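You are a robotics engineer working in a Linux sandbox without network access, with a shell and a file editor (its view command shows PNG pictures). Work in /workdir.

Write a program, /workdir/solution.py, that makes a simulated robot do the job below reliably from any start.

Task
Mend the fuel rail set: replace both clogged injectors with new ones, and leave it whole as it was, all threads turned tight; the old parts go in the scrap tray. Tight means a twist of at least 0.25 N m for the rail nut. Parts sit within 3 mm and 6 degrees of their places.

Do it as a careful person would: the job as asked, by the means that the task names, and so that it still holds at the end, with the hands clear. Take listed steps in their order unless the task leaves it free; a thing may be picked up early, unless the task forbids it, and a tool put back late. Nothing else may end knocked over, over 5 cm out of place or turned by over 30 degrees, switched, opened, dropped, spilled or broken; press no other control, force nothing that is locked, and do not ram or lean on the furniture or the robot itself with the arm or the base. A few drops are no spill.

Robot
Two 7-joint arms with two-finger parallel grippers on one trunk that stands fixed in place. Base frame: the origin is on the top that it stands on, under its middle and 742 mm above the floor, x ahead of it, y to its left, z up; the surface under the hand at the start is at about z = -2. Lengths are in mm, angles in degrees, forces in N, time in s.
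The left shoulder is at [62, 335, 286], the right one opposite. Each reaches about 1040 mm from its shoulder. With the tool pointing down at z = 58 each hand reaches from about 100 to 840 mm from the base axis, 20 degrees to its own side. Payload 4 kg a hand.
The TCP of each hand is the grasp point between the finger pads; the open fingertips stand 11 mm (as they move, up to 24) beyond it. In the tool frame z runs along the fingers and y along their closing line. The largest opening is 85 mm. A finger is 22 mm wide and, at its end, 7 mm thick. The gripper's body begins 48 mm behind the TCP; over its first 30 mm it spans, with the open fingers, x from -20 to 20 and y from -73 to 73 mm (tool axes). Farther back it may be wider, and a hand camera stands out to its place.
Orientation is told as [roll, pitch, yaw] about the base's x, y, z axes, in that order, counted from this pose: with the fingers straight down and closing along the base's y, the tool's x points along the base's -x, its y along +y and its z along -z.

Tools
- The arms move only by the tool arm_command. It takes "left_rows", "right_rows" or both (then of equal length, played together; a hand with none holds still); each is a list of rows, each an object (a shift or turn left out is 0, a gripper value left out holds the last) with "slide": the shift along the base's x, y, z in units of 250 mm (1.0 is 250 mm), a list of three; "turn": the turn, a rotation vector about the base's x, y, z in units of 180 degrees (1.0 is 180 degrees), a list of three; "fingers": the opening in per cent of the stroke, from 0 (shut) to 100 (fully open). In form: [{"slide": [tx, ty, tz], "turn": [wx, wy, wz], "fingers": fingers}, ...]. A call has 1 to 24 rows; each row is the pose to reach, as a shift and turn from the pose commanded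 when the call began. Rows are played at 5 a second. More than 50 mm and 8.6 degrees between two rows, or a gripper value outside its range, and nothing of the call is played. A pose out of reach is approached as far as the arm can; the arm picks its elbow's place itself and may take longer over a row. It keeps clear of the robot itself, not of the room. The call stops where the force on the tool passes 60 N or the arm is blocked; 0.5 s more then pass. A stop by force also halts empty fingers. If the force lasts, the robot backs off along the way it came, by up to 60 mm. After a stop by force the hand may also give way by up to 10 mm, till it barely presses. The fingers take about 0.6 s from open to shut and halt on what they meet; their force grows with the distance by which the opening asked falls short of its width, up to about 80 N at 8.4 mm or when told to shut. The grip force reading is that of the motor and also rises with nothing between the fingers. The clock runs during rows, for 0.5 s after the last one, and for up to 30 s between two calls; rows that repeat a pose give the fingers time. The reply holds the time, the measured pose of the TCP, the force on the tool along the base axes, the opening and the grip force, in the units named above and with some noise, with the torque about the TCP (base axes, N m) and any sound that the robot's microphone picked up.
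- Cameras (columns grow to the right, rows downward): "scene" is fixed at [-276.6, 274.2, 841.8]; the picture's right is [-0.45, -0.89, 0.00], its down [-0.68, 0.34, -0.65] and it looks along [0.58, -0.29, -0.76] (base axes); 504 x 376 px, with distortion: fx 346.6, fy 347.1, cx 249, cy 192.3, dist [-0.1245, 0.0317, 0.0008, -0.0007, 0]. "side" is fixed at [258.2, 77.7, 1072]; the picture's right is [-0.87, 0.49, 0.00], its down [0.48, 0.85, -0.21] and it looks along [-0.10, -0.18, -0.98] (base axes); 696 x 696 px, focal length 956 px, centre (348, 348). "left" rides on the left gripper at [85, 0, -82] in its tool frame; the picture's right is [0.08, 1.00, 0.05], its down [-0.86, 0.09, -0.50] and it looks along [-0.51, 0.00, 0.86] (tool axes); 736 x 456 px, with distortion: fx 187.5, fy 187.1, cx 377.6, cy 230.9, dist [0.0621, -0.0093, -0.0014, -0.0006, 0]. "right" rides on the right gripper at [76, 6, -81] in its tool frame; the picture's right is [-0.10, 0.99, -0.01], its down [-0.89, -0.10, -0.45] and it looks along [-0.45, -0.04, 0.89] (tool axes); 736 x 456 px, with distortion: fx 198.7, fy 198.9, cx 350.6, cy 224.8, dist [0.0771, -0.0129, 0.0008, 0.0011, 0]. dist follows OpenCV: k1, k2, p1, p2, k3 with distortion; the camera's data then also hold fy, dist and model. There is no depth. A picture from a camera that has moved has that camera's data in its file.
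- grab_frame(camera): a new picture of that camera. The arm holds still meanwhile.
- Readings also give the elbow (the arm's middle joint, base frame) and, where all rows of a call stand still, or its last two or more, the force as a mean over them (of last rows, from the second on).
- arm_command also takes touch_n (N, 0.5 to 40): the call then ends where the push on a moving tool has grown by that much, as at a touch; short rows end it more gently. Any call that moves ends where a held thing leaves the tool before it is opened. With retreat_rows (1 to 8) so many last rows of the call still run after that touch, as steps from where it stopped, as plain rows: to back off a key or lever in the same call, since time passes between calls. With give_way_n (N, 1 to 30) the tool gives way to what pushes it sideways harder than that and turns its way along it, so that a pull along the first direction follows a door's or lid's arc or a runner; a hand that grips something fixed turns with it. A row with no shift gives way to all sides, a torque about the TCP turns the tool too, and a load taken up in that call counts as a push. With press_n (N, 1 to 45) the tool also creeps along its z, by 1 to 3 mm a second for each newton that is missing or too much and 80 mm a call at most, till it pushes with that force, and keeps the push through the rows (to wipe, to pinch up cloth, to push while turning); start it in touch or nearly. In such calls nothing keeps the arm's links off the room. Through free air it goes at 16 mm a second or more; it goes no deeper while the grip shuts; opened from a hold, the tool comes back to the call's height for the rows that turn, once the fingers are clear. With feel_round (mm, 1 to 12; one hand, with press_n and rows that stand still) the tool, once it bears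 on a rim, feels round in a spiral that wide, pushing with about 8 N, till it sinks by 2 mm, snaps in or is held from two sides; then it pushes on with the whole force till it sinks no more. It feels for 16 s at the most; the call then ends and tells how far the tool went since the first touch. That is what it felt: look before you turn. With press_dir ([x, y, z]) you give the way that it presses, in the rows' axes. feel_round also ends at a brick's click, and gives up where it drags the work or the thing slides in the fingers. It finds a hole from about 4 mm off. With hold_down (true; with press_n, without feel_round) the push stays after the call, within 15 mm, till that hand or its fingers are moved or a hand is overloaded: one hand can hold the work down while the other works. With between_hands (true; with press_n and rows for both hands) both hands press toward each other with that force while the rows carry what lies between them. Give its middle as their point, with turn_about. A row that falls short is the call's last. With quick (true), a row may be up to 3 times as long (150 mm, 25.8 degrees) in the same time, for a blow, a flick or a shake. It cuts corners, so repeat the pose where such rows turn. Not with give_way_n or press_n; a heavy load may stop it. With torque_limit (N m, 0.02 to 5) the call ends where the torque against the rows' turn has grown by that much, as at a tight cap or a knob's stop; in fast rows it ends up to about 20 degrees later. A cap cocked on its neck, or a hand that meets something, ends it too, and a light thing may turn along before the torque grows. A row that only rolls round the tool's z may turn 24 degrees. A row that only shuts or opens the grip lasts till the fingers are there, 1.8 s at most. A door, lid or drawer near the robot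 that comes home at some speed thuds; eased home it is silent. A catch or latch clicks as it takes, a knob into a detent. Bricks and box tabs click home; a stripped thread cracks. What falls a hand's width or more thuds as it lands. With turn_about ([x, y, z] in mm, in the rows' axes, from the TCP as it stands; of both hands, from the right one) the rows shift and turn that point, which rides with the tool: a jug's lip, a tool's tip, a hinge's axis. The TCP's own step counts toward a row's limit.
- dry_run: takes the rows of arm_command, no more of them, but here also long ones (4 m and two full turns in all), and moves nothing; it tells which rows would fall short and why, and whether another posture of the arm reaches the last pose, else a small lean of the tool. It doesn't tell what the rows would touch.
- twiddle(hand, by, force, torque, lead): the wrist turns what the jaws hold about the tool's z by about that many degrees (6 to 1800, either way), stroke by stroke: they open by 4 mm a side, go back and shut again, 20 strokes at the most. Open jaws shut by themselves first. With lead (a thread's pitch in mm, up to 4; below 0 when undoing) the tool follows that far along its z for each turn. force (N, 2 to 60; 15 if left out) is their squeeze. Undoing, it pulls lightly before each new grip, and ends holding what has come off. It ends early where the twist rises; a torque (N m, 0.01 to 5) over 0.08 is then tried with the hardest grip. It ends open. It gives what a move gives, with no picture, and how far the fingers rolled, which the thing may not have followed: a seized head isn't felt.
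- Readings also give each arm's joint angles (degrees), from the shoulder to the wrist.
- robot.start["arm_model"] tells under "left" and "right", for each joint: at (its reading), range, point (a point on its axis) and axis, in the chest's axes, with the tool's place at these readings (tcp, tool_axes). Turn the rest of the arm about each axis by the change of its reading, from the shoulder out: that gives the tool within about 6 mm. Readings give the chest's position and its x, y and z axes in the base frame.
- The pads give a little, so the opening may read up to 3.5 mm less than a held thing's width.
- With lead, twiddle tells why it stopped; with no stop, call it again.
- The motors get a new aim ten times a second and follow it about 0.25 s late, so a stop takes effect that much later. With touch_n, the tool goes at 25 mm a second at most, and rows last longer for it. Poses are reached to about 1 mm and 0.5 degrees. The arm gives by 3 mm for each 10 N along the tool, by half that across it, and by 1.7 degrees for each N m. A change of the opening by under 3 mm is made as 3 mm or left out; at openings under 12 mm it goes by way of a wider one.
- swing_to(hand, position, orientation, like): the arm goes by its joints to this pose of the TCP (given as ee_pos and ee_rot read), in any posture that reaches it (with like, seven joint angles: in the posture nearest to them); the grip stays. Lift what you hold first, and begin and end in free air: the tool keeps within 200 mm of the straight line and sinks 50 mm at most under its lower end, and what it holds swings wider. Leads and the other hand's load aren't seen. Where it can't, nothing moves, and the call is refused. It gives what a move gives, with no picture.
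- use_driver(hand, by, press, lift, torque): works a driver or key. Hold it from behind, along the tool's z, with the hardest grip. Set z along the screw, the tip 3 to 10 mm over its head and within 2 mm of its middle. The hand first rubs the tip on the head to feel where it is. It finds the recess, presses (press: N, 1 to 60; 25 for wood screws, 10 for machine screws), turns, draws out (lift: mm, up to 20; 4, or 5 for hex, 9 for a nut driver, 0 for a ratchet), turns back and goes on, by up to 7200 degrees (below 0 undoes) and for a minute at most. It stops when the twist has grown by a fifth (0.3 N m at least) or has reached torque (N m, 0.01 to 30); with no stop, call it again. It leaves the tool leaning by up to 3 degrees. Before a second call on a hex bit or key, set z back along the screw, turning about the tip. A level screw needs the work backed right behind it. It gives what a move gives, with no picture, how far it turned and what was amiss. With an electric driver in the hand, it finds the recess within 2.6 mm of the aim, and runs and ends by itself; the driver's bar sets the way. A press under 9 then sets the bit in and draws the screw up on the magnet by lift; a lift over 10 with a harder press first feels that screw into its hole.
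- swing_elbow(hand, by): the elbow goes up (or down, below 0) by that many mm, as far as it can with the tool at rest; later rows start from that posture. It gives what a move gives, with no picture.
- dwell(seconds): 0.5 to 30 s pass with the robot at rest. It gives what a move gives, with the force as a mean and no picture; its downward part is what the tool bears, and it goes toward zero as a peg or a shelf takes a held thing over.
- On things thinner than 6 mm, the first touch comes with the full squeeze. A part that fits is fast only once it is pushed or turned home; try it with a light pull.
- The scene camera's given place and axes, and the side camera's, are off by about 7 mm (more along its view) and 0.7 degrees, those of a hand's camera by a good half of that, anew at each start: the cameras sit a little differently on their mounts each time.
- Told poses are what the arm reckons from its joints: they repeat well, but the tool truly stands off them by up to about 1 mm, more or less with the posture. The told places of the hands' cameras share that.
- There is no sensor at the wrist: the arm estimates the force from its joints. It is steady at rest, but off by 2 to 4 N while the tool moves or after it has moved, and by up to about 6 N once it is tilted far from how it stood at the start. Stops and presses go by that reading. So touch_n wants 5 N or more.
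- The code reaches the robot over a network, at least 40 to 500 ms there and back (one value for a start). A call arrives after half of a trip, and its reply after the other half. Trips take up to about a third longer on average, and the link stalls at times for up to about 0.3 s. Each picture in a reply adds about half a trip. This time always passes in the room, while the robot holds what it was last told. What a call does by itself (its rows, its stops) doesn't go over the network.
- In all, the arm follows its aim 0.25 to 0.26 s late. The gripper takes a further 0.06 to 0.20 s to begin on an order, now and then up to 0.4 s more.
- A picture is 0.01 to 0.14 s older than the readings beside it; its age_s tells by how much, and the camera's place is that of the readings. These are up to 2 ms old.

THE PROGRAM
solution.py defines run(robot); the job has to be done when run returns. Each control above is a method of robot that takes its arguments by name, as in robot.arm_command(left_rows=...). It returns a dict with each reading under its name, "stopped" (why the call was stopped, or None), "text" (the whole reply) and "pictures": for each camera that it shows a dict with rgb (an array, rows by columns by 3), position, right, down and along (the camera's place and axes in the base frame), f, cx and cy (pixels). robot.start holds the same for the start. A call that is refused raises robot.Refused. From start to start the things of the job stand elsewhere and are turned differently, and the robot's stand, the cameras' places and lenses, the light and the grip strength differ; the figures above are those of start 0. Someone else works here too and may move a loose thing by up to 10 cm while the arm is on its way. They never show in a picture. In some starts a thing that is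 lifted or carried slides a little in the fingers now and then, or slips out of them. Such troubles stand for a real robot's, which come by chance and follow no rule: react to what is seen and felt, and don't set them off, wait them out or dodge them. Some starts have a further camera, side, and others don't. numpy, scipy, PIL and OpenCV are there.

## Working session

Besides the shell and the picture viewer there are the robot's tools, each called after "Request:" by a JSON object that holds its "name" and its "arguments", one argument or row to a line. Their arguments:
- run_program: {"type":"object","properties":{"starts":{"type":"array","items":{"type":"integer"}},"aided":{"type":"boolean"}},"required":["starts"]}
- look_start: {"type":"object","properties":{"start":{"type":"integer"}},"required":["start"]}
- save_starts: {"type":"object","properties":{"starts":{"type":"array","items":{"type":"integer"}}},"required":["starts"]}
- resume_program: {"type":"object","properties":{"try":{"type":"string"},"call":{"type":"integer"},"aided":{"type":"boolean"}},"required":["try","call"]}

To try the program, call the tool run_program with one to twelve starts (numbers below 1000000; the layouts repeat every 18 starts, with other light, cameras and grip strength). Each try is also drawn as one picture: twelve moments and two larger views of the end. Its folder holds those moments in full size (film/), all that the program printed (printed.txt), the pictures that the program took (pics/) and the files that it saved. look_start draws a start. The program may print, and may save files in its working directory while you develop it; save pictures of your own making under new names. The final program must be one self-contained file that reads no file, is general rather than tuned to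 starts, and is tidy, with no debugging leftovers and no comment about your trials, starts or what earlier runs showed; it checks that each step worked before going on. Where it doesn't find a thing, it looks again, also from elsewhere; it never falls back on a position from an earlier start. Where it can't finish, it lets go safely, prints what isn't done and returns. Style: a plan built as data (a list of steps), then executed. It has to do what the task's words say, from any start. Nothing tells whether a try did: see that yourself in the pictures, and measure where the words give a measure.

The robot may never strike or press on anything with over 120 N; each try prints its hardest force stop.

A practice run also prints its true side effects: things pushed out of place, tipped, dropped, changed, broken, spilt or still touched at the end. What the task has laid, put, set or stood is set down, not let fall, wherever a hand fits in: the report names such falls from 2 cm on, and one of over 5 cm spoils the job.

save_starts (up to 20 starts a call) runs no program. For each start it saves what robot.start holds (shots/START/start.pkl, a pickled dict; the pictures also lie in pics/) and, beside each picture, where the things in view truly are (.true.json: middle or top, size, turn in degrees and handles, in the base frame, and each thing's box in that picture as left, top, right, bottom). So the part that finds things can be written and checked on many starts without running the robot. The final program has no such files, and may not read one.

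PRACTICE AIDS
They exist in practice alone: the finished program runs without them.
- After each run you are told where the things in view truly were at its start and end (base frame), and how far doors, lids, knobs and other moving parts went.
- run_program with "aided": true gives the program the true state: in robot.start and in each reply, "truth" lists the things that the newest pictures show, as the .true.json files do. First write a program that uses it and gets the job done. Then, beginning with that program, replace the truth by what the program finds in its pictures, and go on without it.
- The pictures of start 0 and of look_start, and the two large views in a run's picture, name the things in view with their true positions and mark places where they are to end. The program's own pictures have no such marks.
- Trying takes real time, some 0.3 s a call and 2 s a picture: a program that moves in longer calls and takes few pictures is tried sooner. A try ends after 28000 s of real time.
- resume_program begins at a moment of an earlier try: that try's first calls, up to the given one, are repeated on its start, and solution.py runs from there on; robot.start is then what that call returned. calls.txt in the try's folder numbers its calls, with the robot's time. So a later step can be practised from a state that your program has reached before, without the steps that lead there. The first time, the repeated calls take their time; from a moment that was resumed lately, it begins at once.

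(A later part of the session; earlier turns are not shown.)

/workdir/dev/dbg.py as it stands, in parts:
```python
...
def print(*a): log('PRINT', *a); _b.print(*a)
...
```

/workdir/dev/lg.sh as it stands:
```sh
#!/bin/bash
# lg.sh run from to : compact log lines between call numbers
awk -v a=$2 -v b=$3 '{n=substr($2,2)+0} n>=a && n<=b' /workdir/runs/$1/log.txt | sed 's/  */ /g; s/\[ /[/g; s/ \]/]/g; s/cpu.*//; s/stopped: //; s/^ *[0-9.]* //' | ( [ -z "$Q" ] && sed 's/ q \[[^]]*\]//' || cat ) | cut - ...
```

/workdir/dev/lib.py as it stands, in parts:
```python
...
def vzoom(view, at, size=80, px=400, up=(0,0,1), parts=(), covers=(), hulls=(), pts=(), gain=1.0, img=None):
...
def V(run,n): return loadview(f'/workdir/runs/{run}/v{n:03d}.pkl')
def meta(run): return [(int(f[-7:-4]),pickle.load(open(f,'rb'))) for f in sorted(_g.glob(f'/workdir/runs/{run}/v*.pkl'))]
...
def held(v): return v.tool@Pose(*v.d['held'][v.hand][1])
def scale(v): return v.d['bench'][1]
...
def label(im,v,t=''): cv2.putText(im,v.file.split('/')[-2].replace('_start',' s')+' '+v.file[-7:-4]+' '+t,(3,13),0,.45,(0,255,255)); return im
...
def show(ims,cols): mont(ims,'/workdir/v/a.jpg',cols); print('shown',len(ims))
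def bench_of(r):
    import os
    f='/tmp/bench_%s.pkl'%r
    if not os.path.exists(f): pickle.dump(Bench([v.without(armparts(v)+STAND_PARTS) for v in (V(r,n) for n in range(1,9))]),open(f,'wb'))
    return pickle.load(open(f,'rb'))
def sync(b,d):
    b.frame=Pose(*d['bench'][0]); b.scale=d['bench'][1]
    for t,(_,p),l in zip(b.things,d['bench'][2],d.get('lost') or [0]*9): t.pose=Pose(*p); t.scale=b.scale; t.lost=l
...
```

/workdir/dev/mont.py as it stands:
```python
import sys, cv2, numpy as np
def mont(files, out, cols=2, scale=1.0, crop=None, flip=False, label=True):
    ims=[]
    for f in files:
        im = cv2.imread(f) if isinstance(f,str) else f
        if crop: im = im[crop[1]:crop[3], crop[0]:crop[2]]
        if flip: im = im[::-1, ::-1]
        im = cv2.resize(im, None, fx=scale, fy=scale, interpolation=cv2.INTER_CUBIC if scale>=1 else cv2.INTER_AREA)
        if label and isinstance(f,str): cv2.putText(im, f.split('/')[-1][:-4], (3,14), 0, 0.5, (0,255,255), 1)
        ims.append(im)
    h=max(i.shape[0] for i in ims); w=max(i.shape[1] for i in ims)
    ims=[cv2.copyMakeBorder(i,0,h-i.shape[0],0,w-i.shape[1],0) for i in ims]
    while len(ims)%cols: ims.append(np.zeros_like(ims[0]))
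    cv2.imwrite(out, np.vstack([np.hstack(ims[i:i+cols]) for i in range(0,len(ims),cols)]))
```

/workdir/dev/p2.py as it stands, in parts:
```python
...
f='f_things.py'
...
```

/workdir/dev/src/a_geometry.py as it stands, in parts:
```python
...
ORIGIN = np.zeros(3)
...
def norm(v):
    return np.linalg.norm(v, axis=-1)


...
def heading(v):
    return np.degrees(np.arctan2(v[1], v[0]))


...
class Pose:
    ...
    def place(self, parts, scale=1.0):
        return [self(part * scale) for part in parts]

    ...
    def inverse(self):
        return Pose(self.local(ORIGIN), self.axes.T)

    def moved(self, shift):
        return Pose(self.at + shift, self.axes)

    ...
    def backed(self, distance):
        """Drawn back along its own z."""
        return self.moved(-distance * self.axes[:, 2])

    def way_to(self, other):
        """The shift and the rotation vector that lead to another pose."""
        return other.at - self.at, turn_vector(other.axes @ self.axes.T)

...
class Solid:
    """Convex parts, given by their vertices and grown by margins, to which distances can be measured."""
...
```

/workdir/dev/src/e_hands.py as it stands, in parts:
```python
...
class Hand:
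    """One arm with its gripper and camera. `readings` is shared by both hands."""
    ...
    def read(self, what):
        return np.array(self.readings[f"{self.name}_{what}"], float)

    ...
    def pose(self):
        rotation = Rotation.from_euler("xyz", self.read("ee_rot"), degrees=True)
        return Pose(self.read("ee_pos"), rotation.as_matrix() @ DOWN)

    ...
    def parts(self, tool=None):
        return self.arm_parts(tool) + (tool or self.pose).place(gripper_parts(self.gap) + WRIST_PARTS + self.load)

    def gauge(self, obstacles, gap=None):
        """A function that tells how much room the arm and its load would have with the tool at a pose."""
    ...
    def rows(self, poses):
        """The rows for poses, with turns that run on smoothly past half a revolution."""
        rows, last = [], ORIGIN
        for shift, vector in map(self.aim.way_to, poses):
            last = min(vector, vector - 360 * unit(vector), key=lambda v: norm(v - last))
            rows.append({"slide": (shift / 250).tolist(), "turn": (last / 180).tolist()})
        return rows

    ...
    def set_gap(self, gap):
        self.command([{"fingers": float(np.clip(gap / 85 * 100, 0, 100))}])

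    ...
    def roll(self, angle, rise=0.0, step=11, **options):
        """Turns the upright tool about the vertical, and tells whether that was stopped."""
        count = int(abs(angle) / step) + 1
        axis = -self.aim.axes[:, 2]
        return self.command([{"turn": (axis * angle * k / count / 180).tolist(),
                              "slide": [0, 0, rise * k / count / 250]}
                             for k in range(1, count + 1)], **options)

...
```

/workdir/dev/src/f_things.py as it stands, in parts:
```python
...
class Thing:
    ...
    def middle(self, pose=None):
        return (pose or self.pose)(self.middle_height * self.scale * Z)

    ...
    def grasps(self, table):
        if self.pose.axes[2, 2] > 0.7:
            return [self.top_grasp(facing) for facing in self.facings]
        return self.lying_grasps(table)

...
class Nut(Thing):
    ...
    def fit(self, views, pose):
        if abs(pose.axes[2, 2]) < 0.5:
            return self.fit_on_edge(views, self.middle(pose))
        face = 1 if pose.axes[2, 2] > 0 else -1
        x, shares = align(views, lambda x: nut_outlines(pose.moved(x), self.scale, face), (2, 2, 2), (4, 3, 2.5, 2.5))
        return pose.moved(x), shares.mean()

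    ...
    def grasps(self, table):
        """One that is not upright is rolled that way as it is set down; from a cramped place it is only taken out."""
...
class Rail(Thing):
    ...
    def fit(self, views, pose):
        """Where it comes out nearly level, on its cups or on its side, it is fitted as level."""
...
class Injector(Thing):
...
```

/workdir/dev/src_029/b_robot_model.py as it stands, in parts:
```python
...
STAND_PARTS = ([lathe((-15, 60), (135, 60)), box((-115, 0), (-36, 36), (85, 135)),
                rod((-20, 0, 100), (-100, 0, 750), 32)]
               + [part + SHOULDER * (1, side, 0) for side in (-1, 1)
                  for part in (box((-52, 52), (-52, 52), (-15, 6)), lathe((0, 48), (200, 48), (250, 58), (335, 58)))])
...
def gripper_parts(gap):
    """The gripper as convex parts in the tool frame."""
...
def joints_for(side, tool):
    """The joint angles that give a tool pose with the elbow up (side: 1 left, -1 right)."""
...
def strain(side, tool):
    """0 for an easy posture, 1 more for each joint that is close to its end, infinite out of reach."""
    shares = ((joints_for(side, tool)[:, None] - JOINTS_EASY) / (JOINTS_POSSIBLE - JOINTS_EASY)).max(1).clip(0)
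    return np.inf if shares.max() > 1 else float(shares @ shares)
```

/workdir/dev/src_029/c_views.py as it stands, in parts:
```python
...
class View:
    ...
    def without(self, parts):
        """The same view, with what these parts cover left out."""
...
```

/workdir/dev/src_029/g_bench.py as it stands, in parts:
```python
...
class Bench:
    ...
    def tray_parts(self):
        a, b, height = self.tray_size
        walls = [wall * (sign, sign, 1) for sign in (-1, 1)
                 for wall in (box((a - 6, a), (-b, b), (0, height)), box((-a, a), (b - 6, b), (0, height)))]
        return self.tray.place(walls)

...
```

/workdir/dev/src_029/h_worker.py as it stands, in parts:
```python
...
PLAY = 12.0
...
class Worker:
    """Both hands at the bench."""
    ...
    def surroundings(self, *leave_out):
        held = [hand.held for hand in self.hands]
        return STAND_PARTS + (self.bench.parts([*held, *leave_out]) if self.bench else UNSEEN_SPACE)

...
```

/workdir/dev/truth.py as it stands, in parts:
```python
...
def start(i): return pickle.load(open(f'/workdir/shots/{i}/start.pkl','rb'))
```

```bash
cd /workdir/dev; cat > t45.py <<'E'
from lib import *
ims=[]
for r,n in (('030_start101',54),('030_start102',42)):
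    vs=[V(r,n),V(r,n+1)]; giver=vs[1]; exp=held(giver); s=scale(giver); inj=Injector(exp,s,False)
    vs=[vs[0].without(vs[1].tool.place(gripper_parts(vs[1].gap))),vs[1].without(vs[0].tool.place(gripper_parts(vs[0].gap)))]
    fits=[inj.fit(vs,exp.moved(4*w)) for w in (ORIGIN,X,-X,Y,-Y,Z,-Z)]; P,m=max(fits,key=lambda f:f[1])
    g0=giver.tool.inverse()@exp; g=giver.tool.inverse()@P
    print(r,m,g0.at,g0.axes[:,2],g.at,g.axes[:,2],g0.way_to(g))
    for v in vs:
        for Q in (exp,P):
            ims.append(label(vzoom(v,inj.middle(exp),110,400,up=giver.tool.axes[:,1],parts=inj.parts(Q)),V(r,n)))
show(ims,4)
E
python3 t45.py
```

```text
030_start101 0.7809801827297898 [14.32  0.   16.23] [-0.9  -0.    0.44] [ 8.78 -0.88 22.3 ] [-0.87  0.11  0.48] (array([-5.54, -0.88,  6.08]), array([-5.77,  2.98, -4.08]))
030_start102 0.5963307588710309 [-11.66   0.    18.79] [ 1. -0. -0.] [-9.38 -1.43 25.12] [1.   0.05 0.06] (array([ 2.28, -1.43,  6.33]), array([35.75, -2.44,  3.72]))
shown 8
```

View /workdir/v/a.jpg

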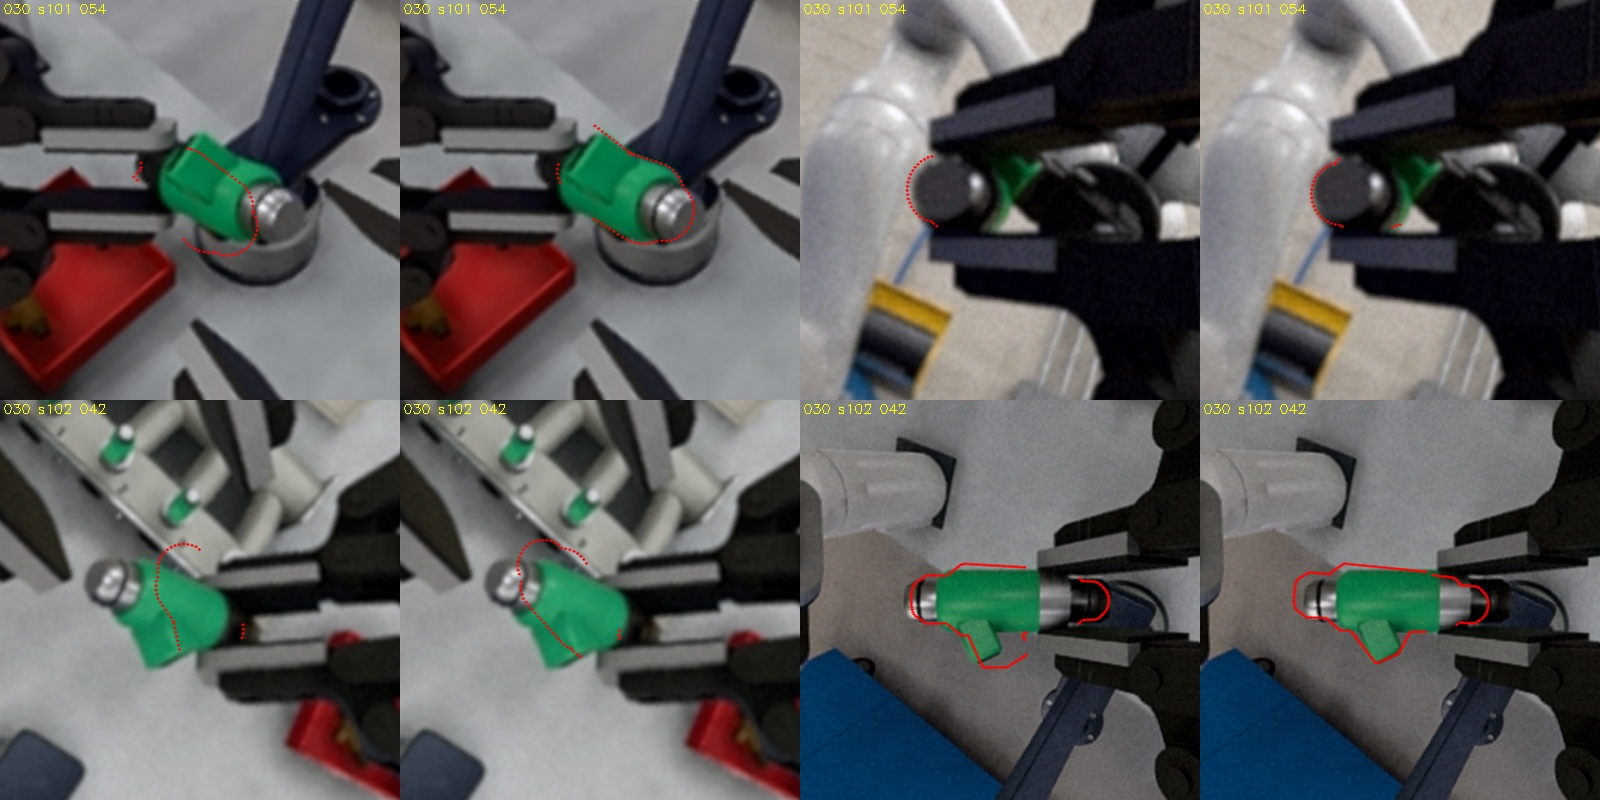

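```bash
cd /workdir/dev; W=190 ./lg.sh 030_start101 424 494 | grep "view\|SEE\|close_on" | cut -c1-150; cat > t46.py <<'E'
from lib import *
r='030_start101'; b=bench_of(r); ims=[]
for n,d in meta(r):
    if n>=58 and len(ims)<12:
        v=V(r,n); sync(b,v.d); ims.append(label(vzoom(v,(80,15,20),240,400,hulls=STAND_PARTS[:2]+b.tray_parts()),v))
show(ims,4)
E
python3 t46.py
```

```text
#430 view 56 left look<look<look_at
#433 view 57 left look<look<look_at
#433 SEE injector find match 0.83 [90. 19.9 -0.8] yaw -119.2 tilt 87.4 
#436 view 58 left look<look<look_at
#439 view 59 left look<look<look_at
#439 SEE injector find match 0.87 [89.8 19.6 0.9] yaw -118.8 tilt 87.0 
#444 view 60 left look<look<look_at
#447 view 61 left look<look<look_at
#447 SEE injector find match 0.83 [89.3 20.1 -0.1] yaw -117.3 tilt 88.1 
#452 view 62 left look<look<look_at
#455 view 63 left look<look<look_at
#455 SEE injector find match 0.84 [90.4 19.8 1.1] yaw -111.0 tilt 89.7 
#463 view 64 right look<look<look_at
#466 view 65 right look<look<look_at
#466 SEE injector find match 0.77 [91. 19.7 -0.5] yaw -108.4 tilt 90.2 
#471 view 66 right look<look<look_at
#474 view 67 right look<look<look_at
#474 SEE injector find match 0.73 [75.4 15.3 7.] yaw -71.2 tilt 90.4 
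#478 view 68 right look<look<pick_up
#478 SEE injector fit match 0.68 [77.3 15.1 8.4] yaw -67.2 tilt 88.4 
#478 SEE injector fit match 0.70 [79.2 17.7 10.3] yaw -59.5 tilt 84.2 
#481 R shift<feel<close_on [105.6 29.7 35.3] [0. 1.3 -160.6] g 25.5 F [1 -1 1] T 0.16 stopped in row 8 (right hand): the force on the tool changed by 
#482 R shift<feel<close_on [105.9 29.7 35.3] [0.1 1.3 -160.6] g 25.5 F [1 -2 2] T 0.4 stopped in row 4 (right hand): the force on the tool changed by 
#489 view 69 right look<look<look_at
#492 view 70 right look<look<look_at
#492 SEE injector find match 0.85 [91. 20.7 -0.3] yaw -110.6 tilt 90.1 
shown 12
```

View /workdir/v/a.jpg

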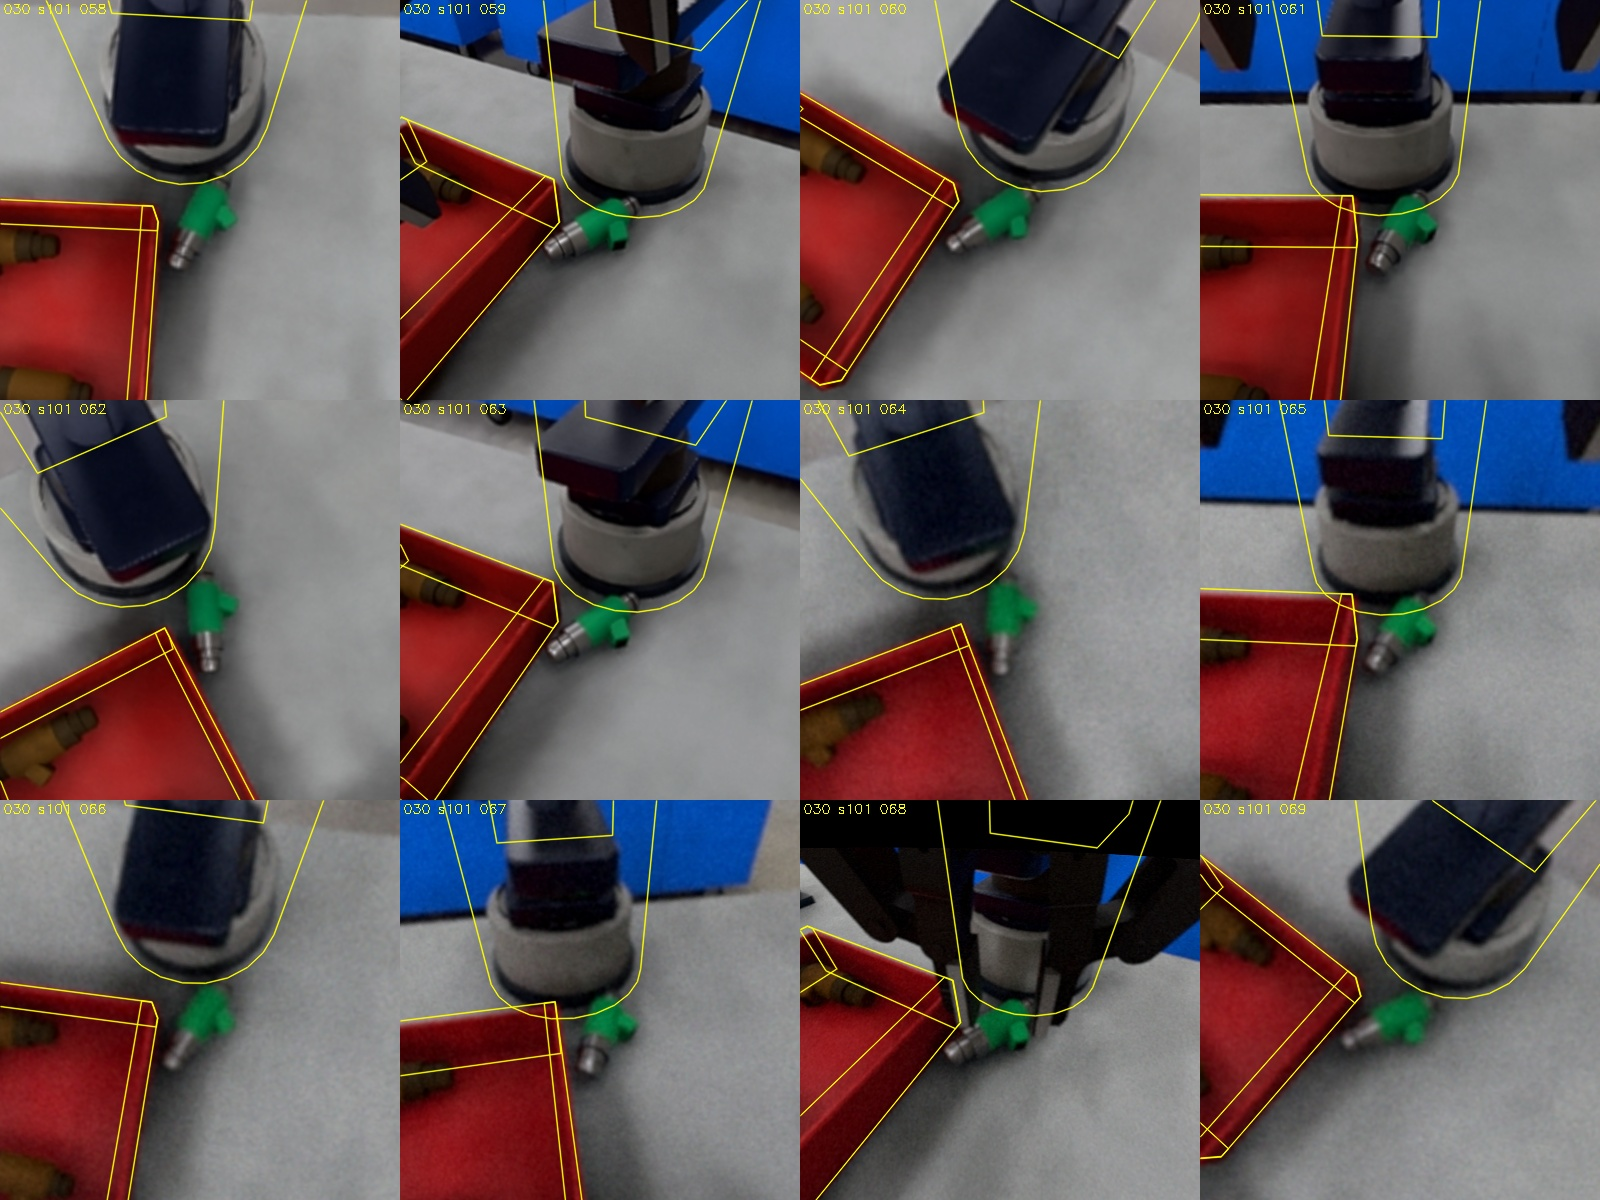

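```bash
cd /workdir/dev; cat >> lib.py <<'E'
def worker_at(r,n):
    from truth import start
    class Rb:
        class Refused(Exception): pass
        def dry_run(s,**k): return dict(text='every row is in reach')
    b=bench_of(r); v=V(r,n); sync(b,v.d); rb=Rb(); rb.start=start(0); w=Worker(rb); w.bench=b; w.hands[0].readings.update(v.d['readings'])
    for h in w.hands:
        h.aim=h.pose
        if h.name==v.hand: h.mount=v.mount
    return w
E
cat > t47.py <<'E'
from lib import *
r='030_start101'; w=worker_at(r,60); b=w.bench; t=b.spares[1]; print([ (x.name,x.pose.at,x.lost) for x in b.things]); print(t.pose.at,t.pose.axes[:,2])
parts=w.surroundings(t); rows=[]
for h in w.hands:
    for g in t.grasps(b.table):
        poses=[g.tool.backed(d) for d in (0,20,40)]; st=max(strain(h.side,p) for p in poses); gap=g.width+PLAY
        room=h.gauge(Solid(parts),gap); rm=min(map(room,poses))
        if rm>-6: rows.append((-rm,h.name,g.hold,round(g.width),g.tool.at,g.tool.axes[:,2],round(heading(g.tool.axes[:,0])),st,joints_for(h.side,g.tool).round(),int(np.argmin([room(poses[0],Solid([p])) for p in parts]))))
for x in sorted(rows,key=lambda x:x[0])[:14]: print(*x)
E
python3 t47.py
```

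```text
[('rail', array([ 445.52, -475.24,   -8.17]), False), ('nut', array([570.1 , 425.9 ,  -8.77]), False), ('nut', array([ 470.24, -375.18,   -9.32]), False), ('injector', array([112.01, -73.38,  10.86]), False), ('injector', array([282.11,  -4.35,  39.22]), False), ('injector', array([283.04, -80.43,  39.22]), False), ('injector', array([ 188.19, -106.65,    8.48]), False), ('injector', array([281.18,  71.72,  39.22]), False), ('injector', array([119.33,   2.27,   1.33]), False)]
[119.33   2.27   1.33] [-0.92  0.38  0.05]
2.458890605337068 left awkward 67 [98.01 28.36 22.48] [-0.39 -0.52 -0.76] 77 inf [  42.   51.    0.  150. -117.   47.   11.] 0
2.458890605337068 left awkward 67 [98.01 28.36 22.48] [-0.39 -0.52 -0.76] -103 inf [  42.   51.    0.  150. -117.   47. -169.] 0
2.458890605337068 right awkward 67 [98.01 28.36 22.48] [-0.39 -0.52 -0.76] 77 0.0 [ 73.  58.   0.  86. -13.  76.   7.] 0
2.458890605337068 right awkward 67 [98.01 28.36 22.48] [-0.39 -0.52 -0.76] -103 inf [  73.   58.    0.   86.  -13.   76. -173.] 0
2.557141867465546 left side 21 [108.57   3.09  22.95] [-0.4   0.31 -0.86] -18 0.0 [ 68.  48.   0. 105. -18.  56. -34.] 27
2.557141867465546 right side 21 [108.57   3.09  22.95] [-0.4   0.31 -0.86] -18 0.07871642095931766 [ 54.  41.   0. 136. -88.  30.  12.] 27
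2.5882851909594393 left side 21 [107.45  10.69  22.79] [-0.31 -0.04 -0.95] -24 0.0013435452771287935 [ 65.  37.   0. 127. -40.  27.  -4.] 27
2.5882851909594393 right side 21 [107.45  10.69  22.79] [-0.31 -0.04 -0.95] -24 0.0 [ 68.  40.   0. 120. -30.  34. -64.] 27
2.6202556627208278 left side 21 [101.67  12.92  22.24] [ 0.1  -0.21 -0.97] -20 inf [ 88.  33.   0. 143. 147.  10. 147.] 30
2.6202556627208278 right side 21 [101.67  12.92  22.24] [ 0.1  -0.21 -0.97] -20 0.043387665977892356 [  89.   40.    0.  114.   10.   38. -118.] 30
2.6672151073148562 left side 19 [114.04   0.81  22.85] [-0.4   0.31 -0.86] -18 0.0 [ 68.  48.   0. 104. -17.  57. -34.] 30
2.6672151073148562 right side 19 [114.04   0.81  22.85] [-0.4   0.31 -0.86] -18 0.061686954118087 [ 53.  41.   0. 136. -86.  30.  12.] 30
2.7054511056267856 left side 19 [118.19  -0.73  21.64] [-0.57  0.37 -0.73] 165 inf [ 62.  56.   0.  95. -21.  70. 152.] 30
2.7054511056267856 right side 19 [118.19  -0.73  21.64] [-0.57  0.37 -0.73] 165 inf [  42.   49.    0.  131.  -75.   43. -167.] 30
```

```bash
cd /workdir/dev; grep -n "STEP\|PRINT" ../runs/030_start95/log.txt | tail -7; grep "twist<\|turn_down\|SEE nut find" ../runs/030_start95/log.txt | grep -v "regrip" | sed 's/  */ /g; s/ q \[[^]]*\]//; s/\[ /[/g' | cut -c1-210 | tail -62
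```

```text
360: 702.0 #350 STEP put the rail back
397: 758.9 #385 STEP screw the first rail nut on tight
528:1084.1 #514 PRINT A rail nut is down, but the pads slip on it below 0.3 N m; it may not be tight.
529:1084.1 #514 STEP screw the second rail nut on tight
661:1425.9 #645 PRINT A rail nut is down, but the pads slip on it below 0.3 N m; it may not be tight.
662:1425.9 #645 STEP bring the hands clear
665:1436.4 #648 PRINT The fuel rail set is mended.
 94.5 #41 SEE nut find match 0.88 [283.4 240.3 125.7] yaw 0.0 tilt 0.0 cpu 1.1
 260.1 #115 SEE nut find match 0.76 [284.5 -53.4 126. ] yaw 0.0 tilt 0.0 cpu 0.9
 772.3 #394 SEE nut find match 0.89 [446. 425.3 3.4] yaw 0.0 tilt 0.0 cpu 0.9
 820.2 #424 SEE nut find match 0.89 [283.3 240.3 132.3] yaw 0.0 tilt 0.0 cpu 0.9
 822.5 #425 L set_gap<grip_nut<turn_down [283.4 240.3 180.5] [-0.1 -0.2 -71.6] g 34.9 F [0 -1 0] T 0.07
 833.7 #430 L roll<turn_down<screw_on_nut [283.1 240.2 154.2] [0.3 0. 28.1] g 22.7 F [0 0 0] T -0.11
 846.5 #434 L roll<turn_down<screw_on_nut [283.5 240.3 153.3] [0.2 -0.2 27.7] g 23.0 F [1 3 0] T 0.02
 859.4 #438 L roll<turn_down<screw_on_nut [283.8 240.7 152.1] [0.2 -0.1 27.8] g 22.4 F [2 2 -1] T 0.17
 872.3 #442 L roll<turn_down<screw_on_nut [283.3 240.4 151.3] [0.1 -0.3 28. ] g 22.7 F [3 2 0] T 0.09
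 885.3 #446 L roll<turn_down<screw_on_nut [283.3 240.3 150.2] [0.3 -0.2 27.8] g 23.0 F [0 0 0] T 0.12
 898.3 #450 L roll<turn_down<screw_on_nut [283.4 240.4 148.9] [0.1 -0.1 27.9] g 22.4 F [0 0 0] T 0.13
 911.1 #454 L roll<turn_down<screw_on_nut [283.4 240.2 148.5] [0.3 -0.1 27.7] g 22.7 F [0 -2 -1] T 0.05
 924.2 #458 L roll<turn_down<screw_on_nut [283.3 240.2 147.7] [0.3 0.1 28. ] g 23.0 F [1 -1 -1] T 0.09
 937.0 #462 L roll<turn_down<screw_on_nut [282.9 240.1 147.6] [0. 0.1 28.2] g 23.0 F [-1 0 -1] T 0.23
 946.1 #466 L set_gap<turn_down<screw_on_nut [283.1 240.2 147.3] [0.3 0. -71.9] g 28.8 F [0 0 -1] T 0.1
 952.2 #467 L meets_twist<turn_down<screw_on_nut [283.3 240.3 147.3] [0. -0.1 -102. ] g 34.9 F [0 0 0] T 0.06 fingers rolled: 30.0 strokes: 1
 966.4 #468 L meets_twist<turn_down<screw_on_nut [283. 239.9 147.2] [0. 0.1 -133.2] g 34.9 F [-2 0 0] T 0.12 fingers rolled: 30.0 strokes: 2
 972.5 #469 L meets_twist<turn_down<screw_on_nut [282.8 240.3 147.3] [-0.1 0.1 -163.4] g 34.9 F [0 1 0] T -0.05 fingers rolled: 30.0 strokes: 1
 973.5 #470 L set_gap<let_go<turn_down [282.8 240.3 147.2] [-0.1 0.1 -163.4] g 46.7 F [0 1 -1] T -0.06
 989.6 #481 SEE nut find match 0.90 [283.3 240.2 125.6] yaw 0.0 tilt 0.0 cpu 0.9
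 991.9 #482 L set_gap<grip_nut<turn_down [284.1 239.9 172.5] [0.1 0.1 -71.9] g 34.9 F [0 -1 0] T 0.03
1003.1 #487 L roll<turn_down<screw_on_nut [283.2 240.4 147.6] [-0.1 0. 28.3] g 23.0 F [0 2 0] T 0.18
1016.1 #491 L roll<turn_down<screw_on_nut [282.4 240.1 147.2] [-0.1 0. 28.3] g 23.0 F [-2 1 0] T 0.23
1032.1 #495 L roll<turn_down<screw_on_nut [282.9 240. 147.3] [0.2 -0.1 28.4] g 23.0 F [-4 2 1] T 0.15
1041.5 #499 L set_gap<turn_down<screw_on_nut [283.6 239.5 147.1] [-0.1 0. -71.4] g 28.8 F [0 -1 0] T 0.06
1047.5 #500 L meets_twist<turn_down<screw_on_nut [283.3 239.6 147. ] [-0.3 0. -101.4] g 34.9 F [0 0 -1] T 0.13 fingers rolled: 30.0 strokes: 1
1061.5 #501 L meets_twist<turn_down<screw_on_nut [283.1 240.3 146.8] [-0.2 -0.1 -134.4] g 34.9 F [1 0 1] T 0.12 fingers rolled: 30.0 strokes: 2
1067.0 #502 L meets_twist<turn_down<screw_on_nut [283.7 239.6 146.6] [-0.1 -0.1 -164.3] g 34.9 F [0 0 0] T 0.07 fingers rolled: 30.0 strokes: 1
1068.0 #503 L set_gap<let_go<turn_down [283.7 239.6 146.6] [-0.1 -0.1 -164.3] g 46.7 F [0 0 0] T 0.07
1084.1 #514 SEE nut find match 0.90 [283.4 240.3 125.7] yaw 0.0 tilt 0.0 cpu 0.9
1102.5 #524 SEE nut find match 0.95 [145.3 150.6 2.1] yaw 0.0 tilt 0.0 cpu 1.1
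1157.0 #557 SEE nut find match 0.86 [284.3 -53.4 131.5] yaw 0.0 tilt 0.0 cpu 0.9
1159.3 #558 R set_gap<grip_nut<turn_down [284.2 -53.1 180. ] [0.1 -0.2 0.7] g 35.2 F [-1 2 -1] T 0.07
1169.7 #562 R roll<turn_down<screw_on_nut [284.3 -53.3 153.1] [-0.1 -0.1 101. ] g 23.0 F [0 0 0] T 0.07
1182.7 #566 R roll<turn_down<screw_on_nut [284.5 -53. 152.1] [0.2 -0.3 100.9] g 23.0 F [-2 2 1] T 0.08
1195.7 #570 R roll<turn_down<screw_on_nut [284.5 -53.2 151.4] [0. -0.2 101.1] g 22.4 F [0 1 0] T -0.01
1208.5 #574 R roll<turn_down<screw_on_nut [284.4 -53. 150.7] [-0.1 -0.3 100.8] g 23.0 F [-2 2 -1] T 0.06
1221.7 #578 R roll<turn_down<screw_on_nut [284.4 -53.3 149.6] [0. 0. 101.2] g 23.0 F [1 1 1] T 0.0
1234.5 #582 R roll<turn_down<screw_on_nut [284.5 -53. 148.9] [0. 0.1 101.2] g 22.4 F [1 2 0] T 0.19
1247.5 #586 R roll<turn_down<screw_on_nut [284.6 -53. 148.1] [0. -0.1 101.1] g 23.0 F [0 1 0] T -0.01
1261.5 #590 R roll<turn_down<screw_on_nut [284.4 -53.6 147.3] [0. 0. 101.2] g 23.0 F [0 1 -1] T 0.12
1274.9 #594 R roll<turn_down<screw_on_nut [284.3 -53.4 147.7] [-0.1 0.1 101.3] g 23.0 F [-1 0 2] T 0.15
1283.3 #598 R set_gap<turn_down<screw_on_nut [284.5 -53.2 147.4] [0. -0.2 1.1] g 28.8 F [0 1 0] T 0.18
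1297.6 #599 R meets_twist<turn_down<screw_on_nut [284.5 -53.4 147.3] [-0.1 -0.2 -33.5] g 34.9 F [-1 1 -1] T 0.08 fingers rolled: 30.0 strokes: 2
1303.7 #600 R meets_twist<turn_down<screw_on_nut [284.2 -53.3 147.5] [-0.2 -0.1 -63.4] g 34.9 F [1 1 1] T 0.1 fingers rolled: 30.0 strokes: 1
1309.8 #601 R meets_twist<turn_down<screw_on_nut [284.1 -53.5 147.7] [0.2 -0.2 -93. ] g 34.9 F [-1 1 -1] T 0.07 fingers rolled: 30.0 strokes: 1
1310.8 #602 R set_gap<let_go<turn_down [284.1 -53.5 147.7] [0.2 -0.2 -93. ] g 46.7 F [-1 1 -1] T 0.07
1326.9 #613 SEE nut find match 0.81 [284.3 -53.2 125. ] yaw 0.0 tilt 0.0 cpu 0.9
1329.2 #614 R set_gap<grip_nut<turn_down [284.5 -53.1 172.8] [-0.1 -0.1 0.7] g 34.9 F [0 1 0] T 0.18
1341.4 #618 R roll<turn_down<screw_on_nut [284.5 -53.4 147.2] [0.2 0.2 101.3] g 23.0 F [1 2 -2] T 0.35
1357.6 #622 R roll<turn_down<screw_on_nut [284.4 -53.6 147.3] [-0.1 0. 101.3] g 23.0 F [1 1 -1] T 0.09
1373.8 #626 R roll<turn_down<screw_on_nut [284.4 -53.1 147.3] [0.2 0.2 101.3] g 23.0 F [1 2 1] T 0.25
1382.8 #630 R set_gap<turn_down<screw_on_nut [284.2 -53.3 148. ] [0. -0.1 0.9] g 28.8 F [1 1 -2] T -0.05
1397.2 #631 R meets_twist<turn_down<screw_on_nut [284.3 -53.3 147.6] [-0.1 0.2 -35.6] g 34.9 F [1 2 -1] T 0.01 fingers rolled: 30.0 strokes: 2
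1403.0 #632 R meets_twist<turn_down<screw_on_nut [284.3 -53.3 147.5] [-0.1 -0.1 -65.5] g 34.9 F [0 1 1] T 0.08 fingers rolled: 30.0 strokes: 1
1408.8 #633 R meets_twist<turn_down<screw_on_nut [284.2 -52.8 147.8] [-0.3 -0.1 -95.4] g 34.9 F [0 1 -1] T 0.03 fingers rolled: 30.0 strokes: 1
1410.0 #634 R set_gap<let_go<turn_down [284.1 -52.8 147.7] [-0.3 -0.1 -95.4] g 46.7 F [0 1 -1] T 0.02
1425.9 #645 SEE nut find match 0.72 [284.4 -53.5 124.9] yaw 0.0 tilt 0.0 cpu 0.9
```

```bash
cd /workdir/dev; head -50 e20.py e21.py e23.py e13.py; cat mk.sh; ls -d ../runs/*/ | awk -F/ '{print $3}' | cut -d_ -f1 | uniq -c | tr '\n' ' '
```

```text
==> e20.py <==
def run(robot):
    for c in ('right','scene'):
        p=robot.grab_frame(camera=c)['pictures'][c]; cv2.imwrite(c+'.png',np.asarray(p['rgb'])[...,::-1])

==> e21.py <==
def exp(worker, number):
    nut = worker.bench.nuts[number]
    hand, middle, span = choose_stroke(worker, nut)
    look_at_nut(worker, hand, nut, middle, span)
    def yaw(t):
        hand.look(); log('YAW', t, _cmp(nut, nut.pose).split('|')[1])
    def tz(): return hand.read('wrist_torque')[2]
    def release(t):
        a = tz(); hand.note(hand.robot.dwell(seconds=1), hand.aim); b = tz(); hand.set_gap(hand.gap + PLAY); c = tz(); yaw('%s held %.2f later %.2f free %.2f' % (t, a, b, c))
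    Nut.tip_height = 5.5
    grip_nut(worker, hand, nut)
    hand.roll(span, span / 360 * PITCH); regrip_nut(hand, -span); hand.roll(span, span / 360 * PITCH); regrip_nut(hand, -100); hand.roll(100, 0.35)
    for k in range(9):
        if hand.roll(-span, -span / 360 * PITCH, torque_limit=0.25): break
        release('stroke'); hand.roll(span); hand.set_gap(0)
    release('stop')
    hand.roll(wrap(middle + 60 - heading(hand.aim.axes[:, 0])))
    for limit in (0.35, 0.5, 0.7):
        hand.set_gap(0); s = hand.roll(-40, step=3, torque_limit=limit); release('limit %s %s' % (limit, s))
    hand.roll(wrap(middle - heading(hand.aim.axes[:, 0])))
    for tq in (0.3, 0.4):
        hand.note(hand.robot.twiddle(hand=hand.name, by=60, force=60, torque=tq, lead=PITCH)); yaw('twiddle %s %s' % (tq, hand.readings['stopped']))
    worker.let_go(hand)
PLAN[:] = [PLAN[0], ('a', exp, 0), ('b', exp, 1)]
ATTEMPTS = 1

==> e23.py <==
# practice: how tight is the finished nut?
def run(robot):
    h = 'right'
    def yaws():
        r = robot.grab_frame(camera='scene'); r2 = robot.grab_frame(camera=h)
        return [(t['centre'], t['yaw']) for t in r2.get('truth', []) if t['name'] == 'rail nut']
    p = np.array(robot.start[h + '_ee_pos']); _b.print(p, robot.start[h + '_ee_rot'], yaws())
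    d = np.array([197.5, 231.8, 144.0]) - p
    robot.arm_command(right_rows=[dict(fingers=45)])
    r = robot.arm_command(right_rows=[dict(slide=list(d * k / 4 / 250)) for k in (1, 2, 3, 4, 4)])
    for tq in (0.25, 0.3, 0.35, 0.4, 0.5):
        r = robot.twiddle(hand=h, by=60, torque=tq, lead=1.25, force=60)
        _b.print(tq, r[h + '_ee_rot'], [l for l in r['text'].split('\n') if not l.startswith(('left', 'right_', 'chest', 't:', 'right joints'))], yaws())

==> e13.py <==

def run(robot):
    robot=_Spy(robot); readings=dict(robot.start)
    H=[Hand(robot,n,readings) for n in ('left','right')]
    for h in H: h.calibrate(robot.start['pictures'][h.name]); _S['tag']='start'; h.view(robot.start['pictures'][h.name])
    T={}
    def see(h,tag):
        _S['tag']=tag; h.look()
        for t in _S['truth']:
            if 'centre' in t and not any(k[0]==t['name'] and norm(np.subtract(k[1],t['centre']))<15 for k in T): T[(t['name'],tuple(t['centre']))]=t
    world=[box((130,900),(-450,450),(-10,150)),box((380,900),(-450,450),(-10,300))]
    def obs(h): o=H[1-H.index(h)]; return Solid(world+MAST_PARTS+o.arm_parts()+o.hand_parts())
    def down(p,cam): return Pose(np.array(p,float),axes_from(-Z,turn(Z*cam)@X))
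    def rest(h): h.travel(down((280,480*h.side,380),90*h.side),obs(h))
    for h in H: rest(h); see(h,'rest')
    for h in H:
        h.travel(down((280,130*h.side,380),75*h.side),obs(h)); see(h,'inner')
        h.travel(down((260,130*h.side,380),-165*h.side),obs(h)); see(h,'front')
        rest(h)
    rail=[t for t in T.values() if t['name']=='fuel rail'][0]; s=rail['size'][0]/339
    F=upright([*rail['centre'][:2],rail['centre'][2]-123*s],rail['yaw'])
    world[:]=[F(p*s) for p in MANIFOLD]+[F(box((-171,171),(-20,13),(0,150))*s),box((-200,900),(-900,900),(-50,F.at[2]))]
    for t in T.values():
        if t['name']=='leaflet':
            w,d,z=t['size']; world.append(upright([*t['centre'][:2],0],t['yaw'])(np.vstack([box((-w/2,w/2),(-d/2,d/2),(-5,)),box((-w/2,w/2),(d/2-50,d/2),(z,))])))
    for t in sorted([t for t in T.values() if t['name']=='rail nut' or t['name']=='port injector' and t['centre'][2]<55],key=lambda t:-t['centre'][1]):
        c=np.array(t['centre']); nut=t['name']=='rail nut'; C=[]
        for h in H:
            O=Solid(world+MAST_PARTS+[x.arm_parts()[0] for x in H]); P=hand_points(85)
            for cam in range(0,360,30):
                for tilt in [ORIGIN]+[25*turn(Z*a)@X for a in range(0,360,90)]:
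                    for d in ((45,) if nut else (70,120,170)):
                        p=down(c,cam).turned(tilt).backed(d); k=strain(h.side,p)
                        if k<np.inf and O.clearance(p(P))>12 and (nut or O.clearance(np.linspace(c+12*Z,p(h.mount.at),30))>2): C.append((k+d/100+norm(tilt)/25+norm((c-SHOULDER*(1,h.side,1))[:2])/300,h,cam,p))
        C.sort(key=lambda x:x[0]); used=[]; h=C[0][1]
        o=H[1-H.index(h)]
        if abs(o.aim.at[1])<470: rest(o)
        for k,hh,cam,p in C:
            if hh is h and all(abs(wrap(cam-u[0]))>=90 for u in used) and len(used)<(3 if nut else 2): used.append((cam,p))
        for cam,p in sorted(used,key=lambda u:joints_for(h.side,u[1])[6]):
            try: h.travel(p,obs(h)); see(h,(t['name'],t['centre']))
            except Trouble as e: log('TROUBLE',e)
    _p.dump(list(T.values()),open('truth.pkl','wb'))
#!/bin/bash
# mk.sh [experiment.py] : builds solution.py with instrumentation
cd /workdir/dev; (for f in src/[a-z]*.py; do cat $f; echo; echo; done; cat dbg.py $@) > ../solution.py; python3 -c "compile(open('/workdir/solution.py').read(),'s','exec')"; date
      1 002       1 003       1 004       1 006       1 007       1 008       1 009       1 010       1 011       1 012       1 013       1 014       2 015       6 016       6 017      12 018       1 019       1 020      12 021       3 022      12 023      10 024      10 025      10 026       1 027      12 028      10 029      12 030 
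```

```bash
cd /workdir/dev; cat > e24.py <<'E'
def run(robot):
    h = Hand(robot, 'left', dict(robot.start)); out = {}
    def yaw():
        T = [t for t in robot.grab_frame(camera='left').get('truth', []) if t['name'] == 'rail nut']
        return min(T, key=lambda t: norm(h.pose.at - t['centre']))['yaw'] if T else None
    def sweep(name, step, n, see):
        out[name] = []
        for k in range(n):
            h.roll(step); out[name].append((h.read('ee_rot')[2], h.read('wrist_torque')[2], yaw() if see and k % 2 else np.nan))
    _b.print('start', yaw(), h.gap, h.read('grip_force'))
    h.set_gap(35); h.roll(-100); h.set_gap(0)
    sweep('loosen', 3.5, 18, 1); sweep('tighten', -3.5, 36, 1)
    h.set_gap(35); _b.print('released', yaw()); h.roll(63); sweep('ref_loosen', 3.5, 18, 0); sweep('ref_tighten', -3.5, 36, 0)
    _p.dump(out, open('out.pkl', 'wb'))
E
./mk.sh e24.py
```

```text
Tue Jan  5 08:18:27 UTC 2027
```

Request:
{"name": "resume_program", "arguments": {
  "try": "030_start95",
  "call": 486,
  "aided": true
}}

```text
start 95: the program crashed; ended at 998 s after 0 calls; force stops 0; side effects: inj nut is still touched; picture: runs/031_start95/film.png
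truly, at the start (base frame, mm): fuel rail middle [284.0, 93.0, 110.0], turned -90.0 degrees; port injector middle [199.0, 7.0, 5.0], turned -135.0 degrees; port injector middle [279.0, 127.0, 68.0], turned -90.0 degrees; port injector middle [280.0, 60.0, 68.0], turned -90.0 degrees; port injector middle [198.0, 400.0, 5.0], turned 61.0 degrees; rail nut middle [284.0, 240.0, 125.0], turned -90.0 degrees; rail nut middle [284.0, -53.0, 127.0], turned -80.0 degrees; clogged injector middle [279.0, 194.0, 68.0], turned -90.0 degrees; clogged injector middle [280.0, -7.0, 68.0], turned -90.0 degrees; scrap tray inside top [292.0, -177.0, 1.0], turned 100.0 degrees; scrap tray middle [292.0, -177.0, 15.0], turned -80.0 degrees; leaflet middle [568.0, 124.0, 124.0], turned -100.0 degrees
truly, at the end (base frame, mm): fuel rail middle [285.0, 94.0, 110.0], turned -90.0 degrees; port injector middle [280.0, -7.0, 68.0], turned -90.0 degrees; port injector middle [279.0, 127.0, 68.0], turned -90.0 degrees; port injector middle [280.0, 60.0, 68.0], turned -90.0 degrees; port injector middle [279.0, 194.0, 68.0], turned -93.0 degrees; rail nut middle [284.0, 240.0, 125.0], turned 64.0 degrees; rail nut middle [146.0, 151.0, 3.0], turned -62.0 degrees; clogged injector middle [274.0, -144.0, 9.0], turned -80.0 degrees; clogged injector middle [299.0, -190.0, 9.0], turned 68.0 degrees; scrap tray inside top [292.0, -177.0, 1.0], turned 100.0 degrees; leaflet middle [568.0, 124.0, 124.0], turned -100.0 degrees; scrap tray middle [292.0, -177.0, 15.0], turned -80.0 degrees
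Traceback (most recent call last):
  File "solution.py", line 2332, in run
    h = Hand(robot, 'left', dict(robot.start)); out = {}
  File "solution.py", line 617, in __init__
    self.mount = self.pose.inverse() @ camera_of(robot.start["pictures"][name])
                                                 ~~~~~~~~~~~~~~~~~~~~~~~^^^^^^
KeyError: 'left'
```

```bash
cd /workdir/dev; sed -i "s/^    h = Hand(robot, 'left'/    robot.start['pictures'] = robot.grab_frame(camera='left')['pictures']; h = Hand(robot, 'left'/" e24.py; ./mk.sh e24.py
```

```text
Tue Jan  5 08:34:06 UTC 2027
```

Request:
{"name": "resume_program", "arguments": {
  "try": "030_start95",
  "call": 486,
  "aided": true
}}

```text
start 95: the program ran to its end; ended at 1096 s after 143 calls; force stops 0; side effects: the hand isn't clear of inj rail; picture: runs/032_start95/film.png
truly, at the start (base frame, mm): fuel rail middle [284.0, 93.0, 110.0], turned -90.0 degrees; port injector middle [199.0, 7.0, 5.0], turned -135.0 degrees; port injector middle [279.0, 127.0, 68.0], turned -90.0 degrees; port injector middle [280.0, 60.0, 68.0], turned -90.0 degrees; port injector middle [198.0, 400.0, 5.0], turned 61.0 degrees; rail nut middle [284.0, 240.0, 125.0], turned -90.0 degrees; rail nut middle [284.0, -53.0, 127.0], turned -80.0 degrees; clogged injector middle [279.0, 194.0, 68.0], turned -90.0 degrees; clogged injector middle [280.0, -7.0, 68.0], turned -90.0 degrees; scrap tray inside top [292.0, -177.0, 1.0], turned 100.0 degrees; scrap tray middle [292.0, -177.0, 15.0], turned -80.0 degrees; leaflet middle [568.0, 124.0, 124.0], turned -100.0 degrees
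truly, at the end (base frame, mm): fuel rail middle [284.0, 94.0, 110.0], turned -90.0 degrees; port injector middle [280.0, -7.0, 68.0], turned -90.0 degrees; port injector middle [279.0, 127.0, 68.0], turned -90.0 degrees; port injector middle [280.0, 60.0, 68.0], turned -90.0 degrees; port injector middle [279.0, 194.0, 68.0], turned -93.0 degrees; rail nut middle [284.0, 240.0, 125.0], turned 65.0 degrees; rail nut middle [146.0, 151.0, 3.0], turned -62.0 degrees; clogged injector middle [274.0, -144.0, 9.0], turned -80.0 degrees; clogged injector middle [299.0, -190.0, 9.0], turned 68.0 degrees; scrap tray inside top [292.0, -177.0, 1.0], turned 100.0 degrees; leaflet middle [568.0, 124.0, 124.0], turned -100.0 degrees; scrap tray middle [292.0, -177.0, 15.0], turned -80.0 degrees
start 64.0 22.4 31.6
released 65.0
```

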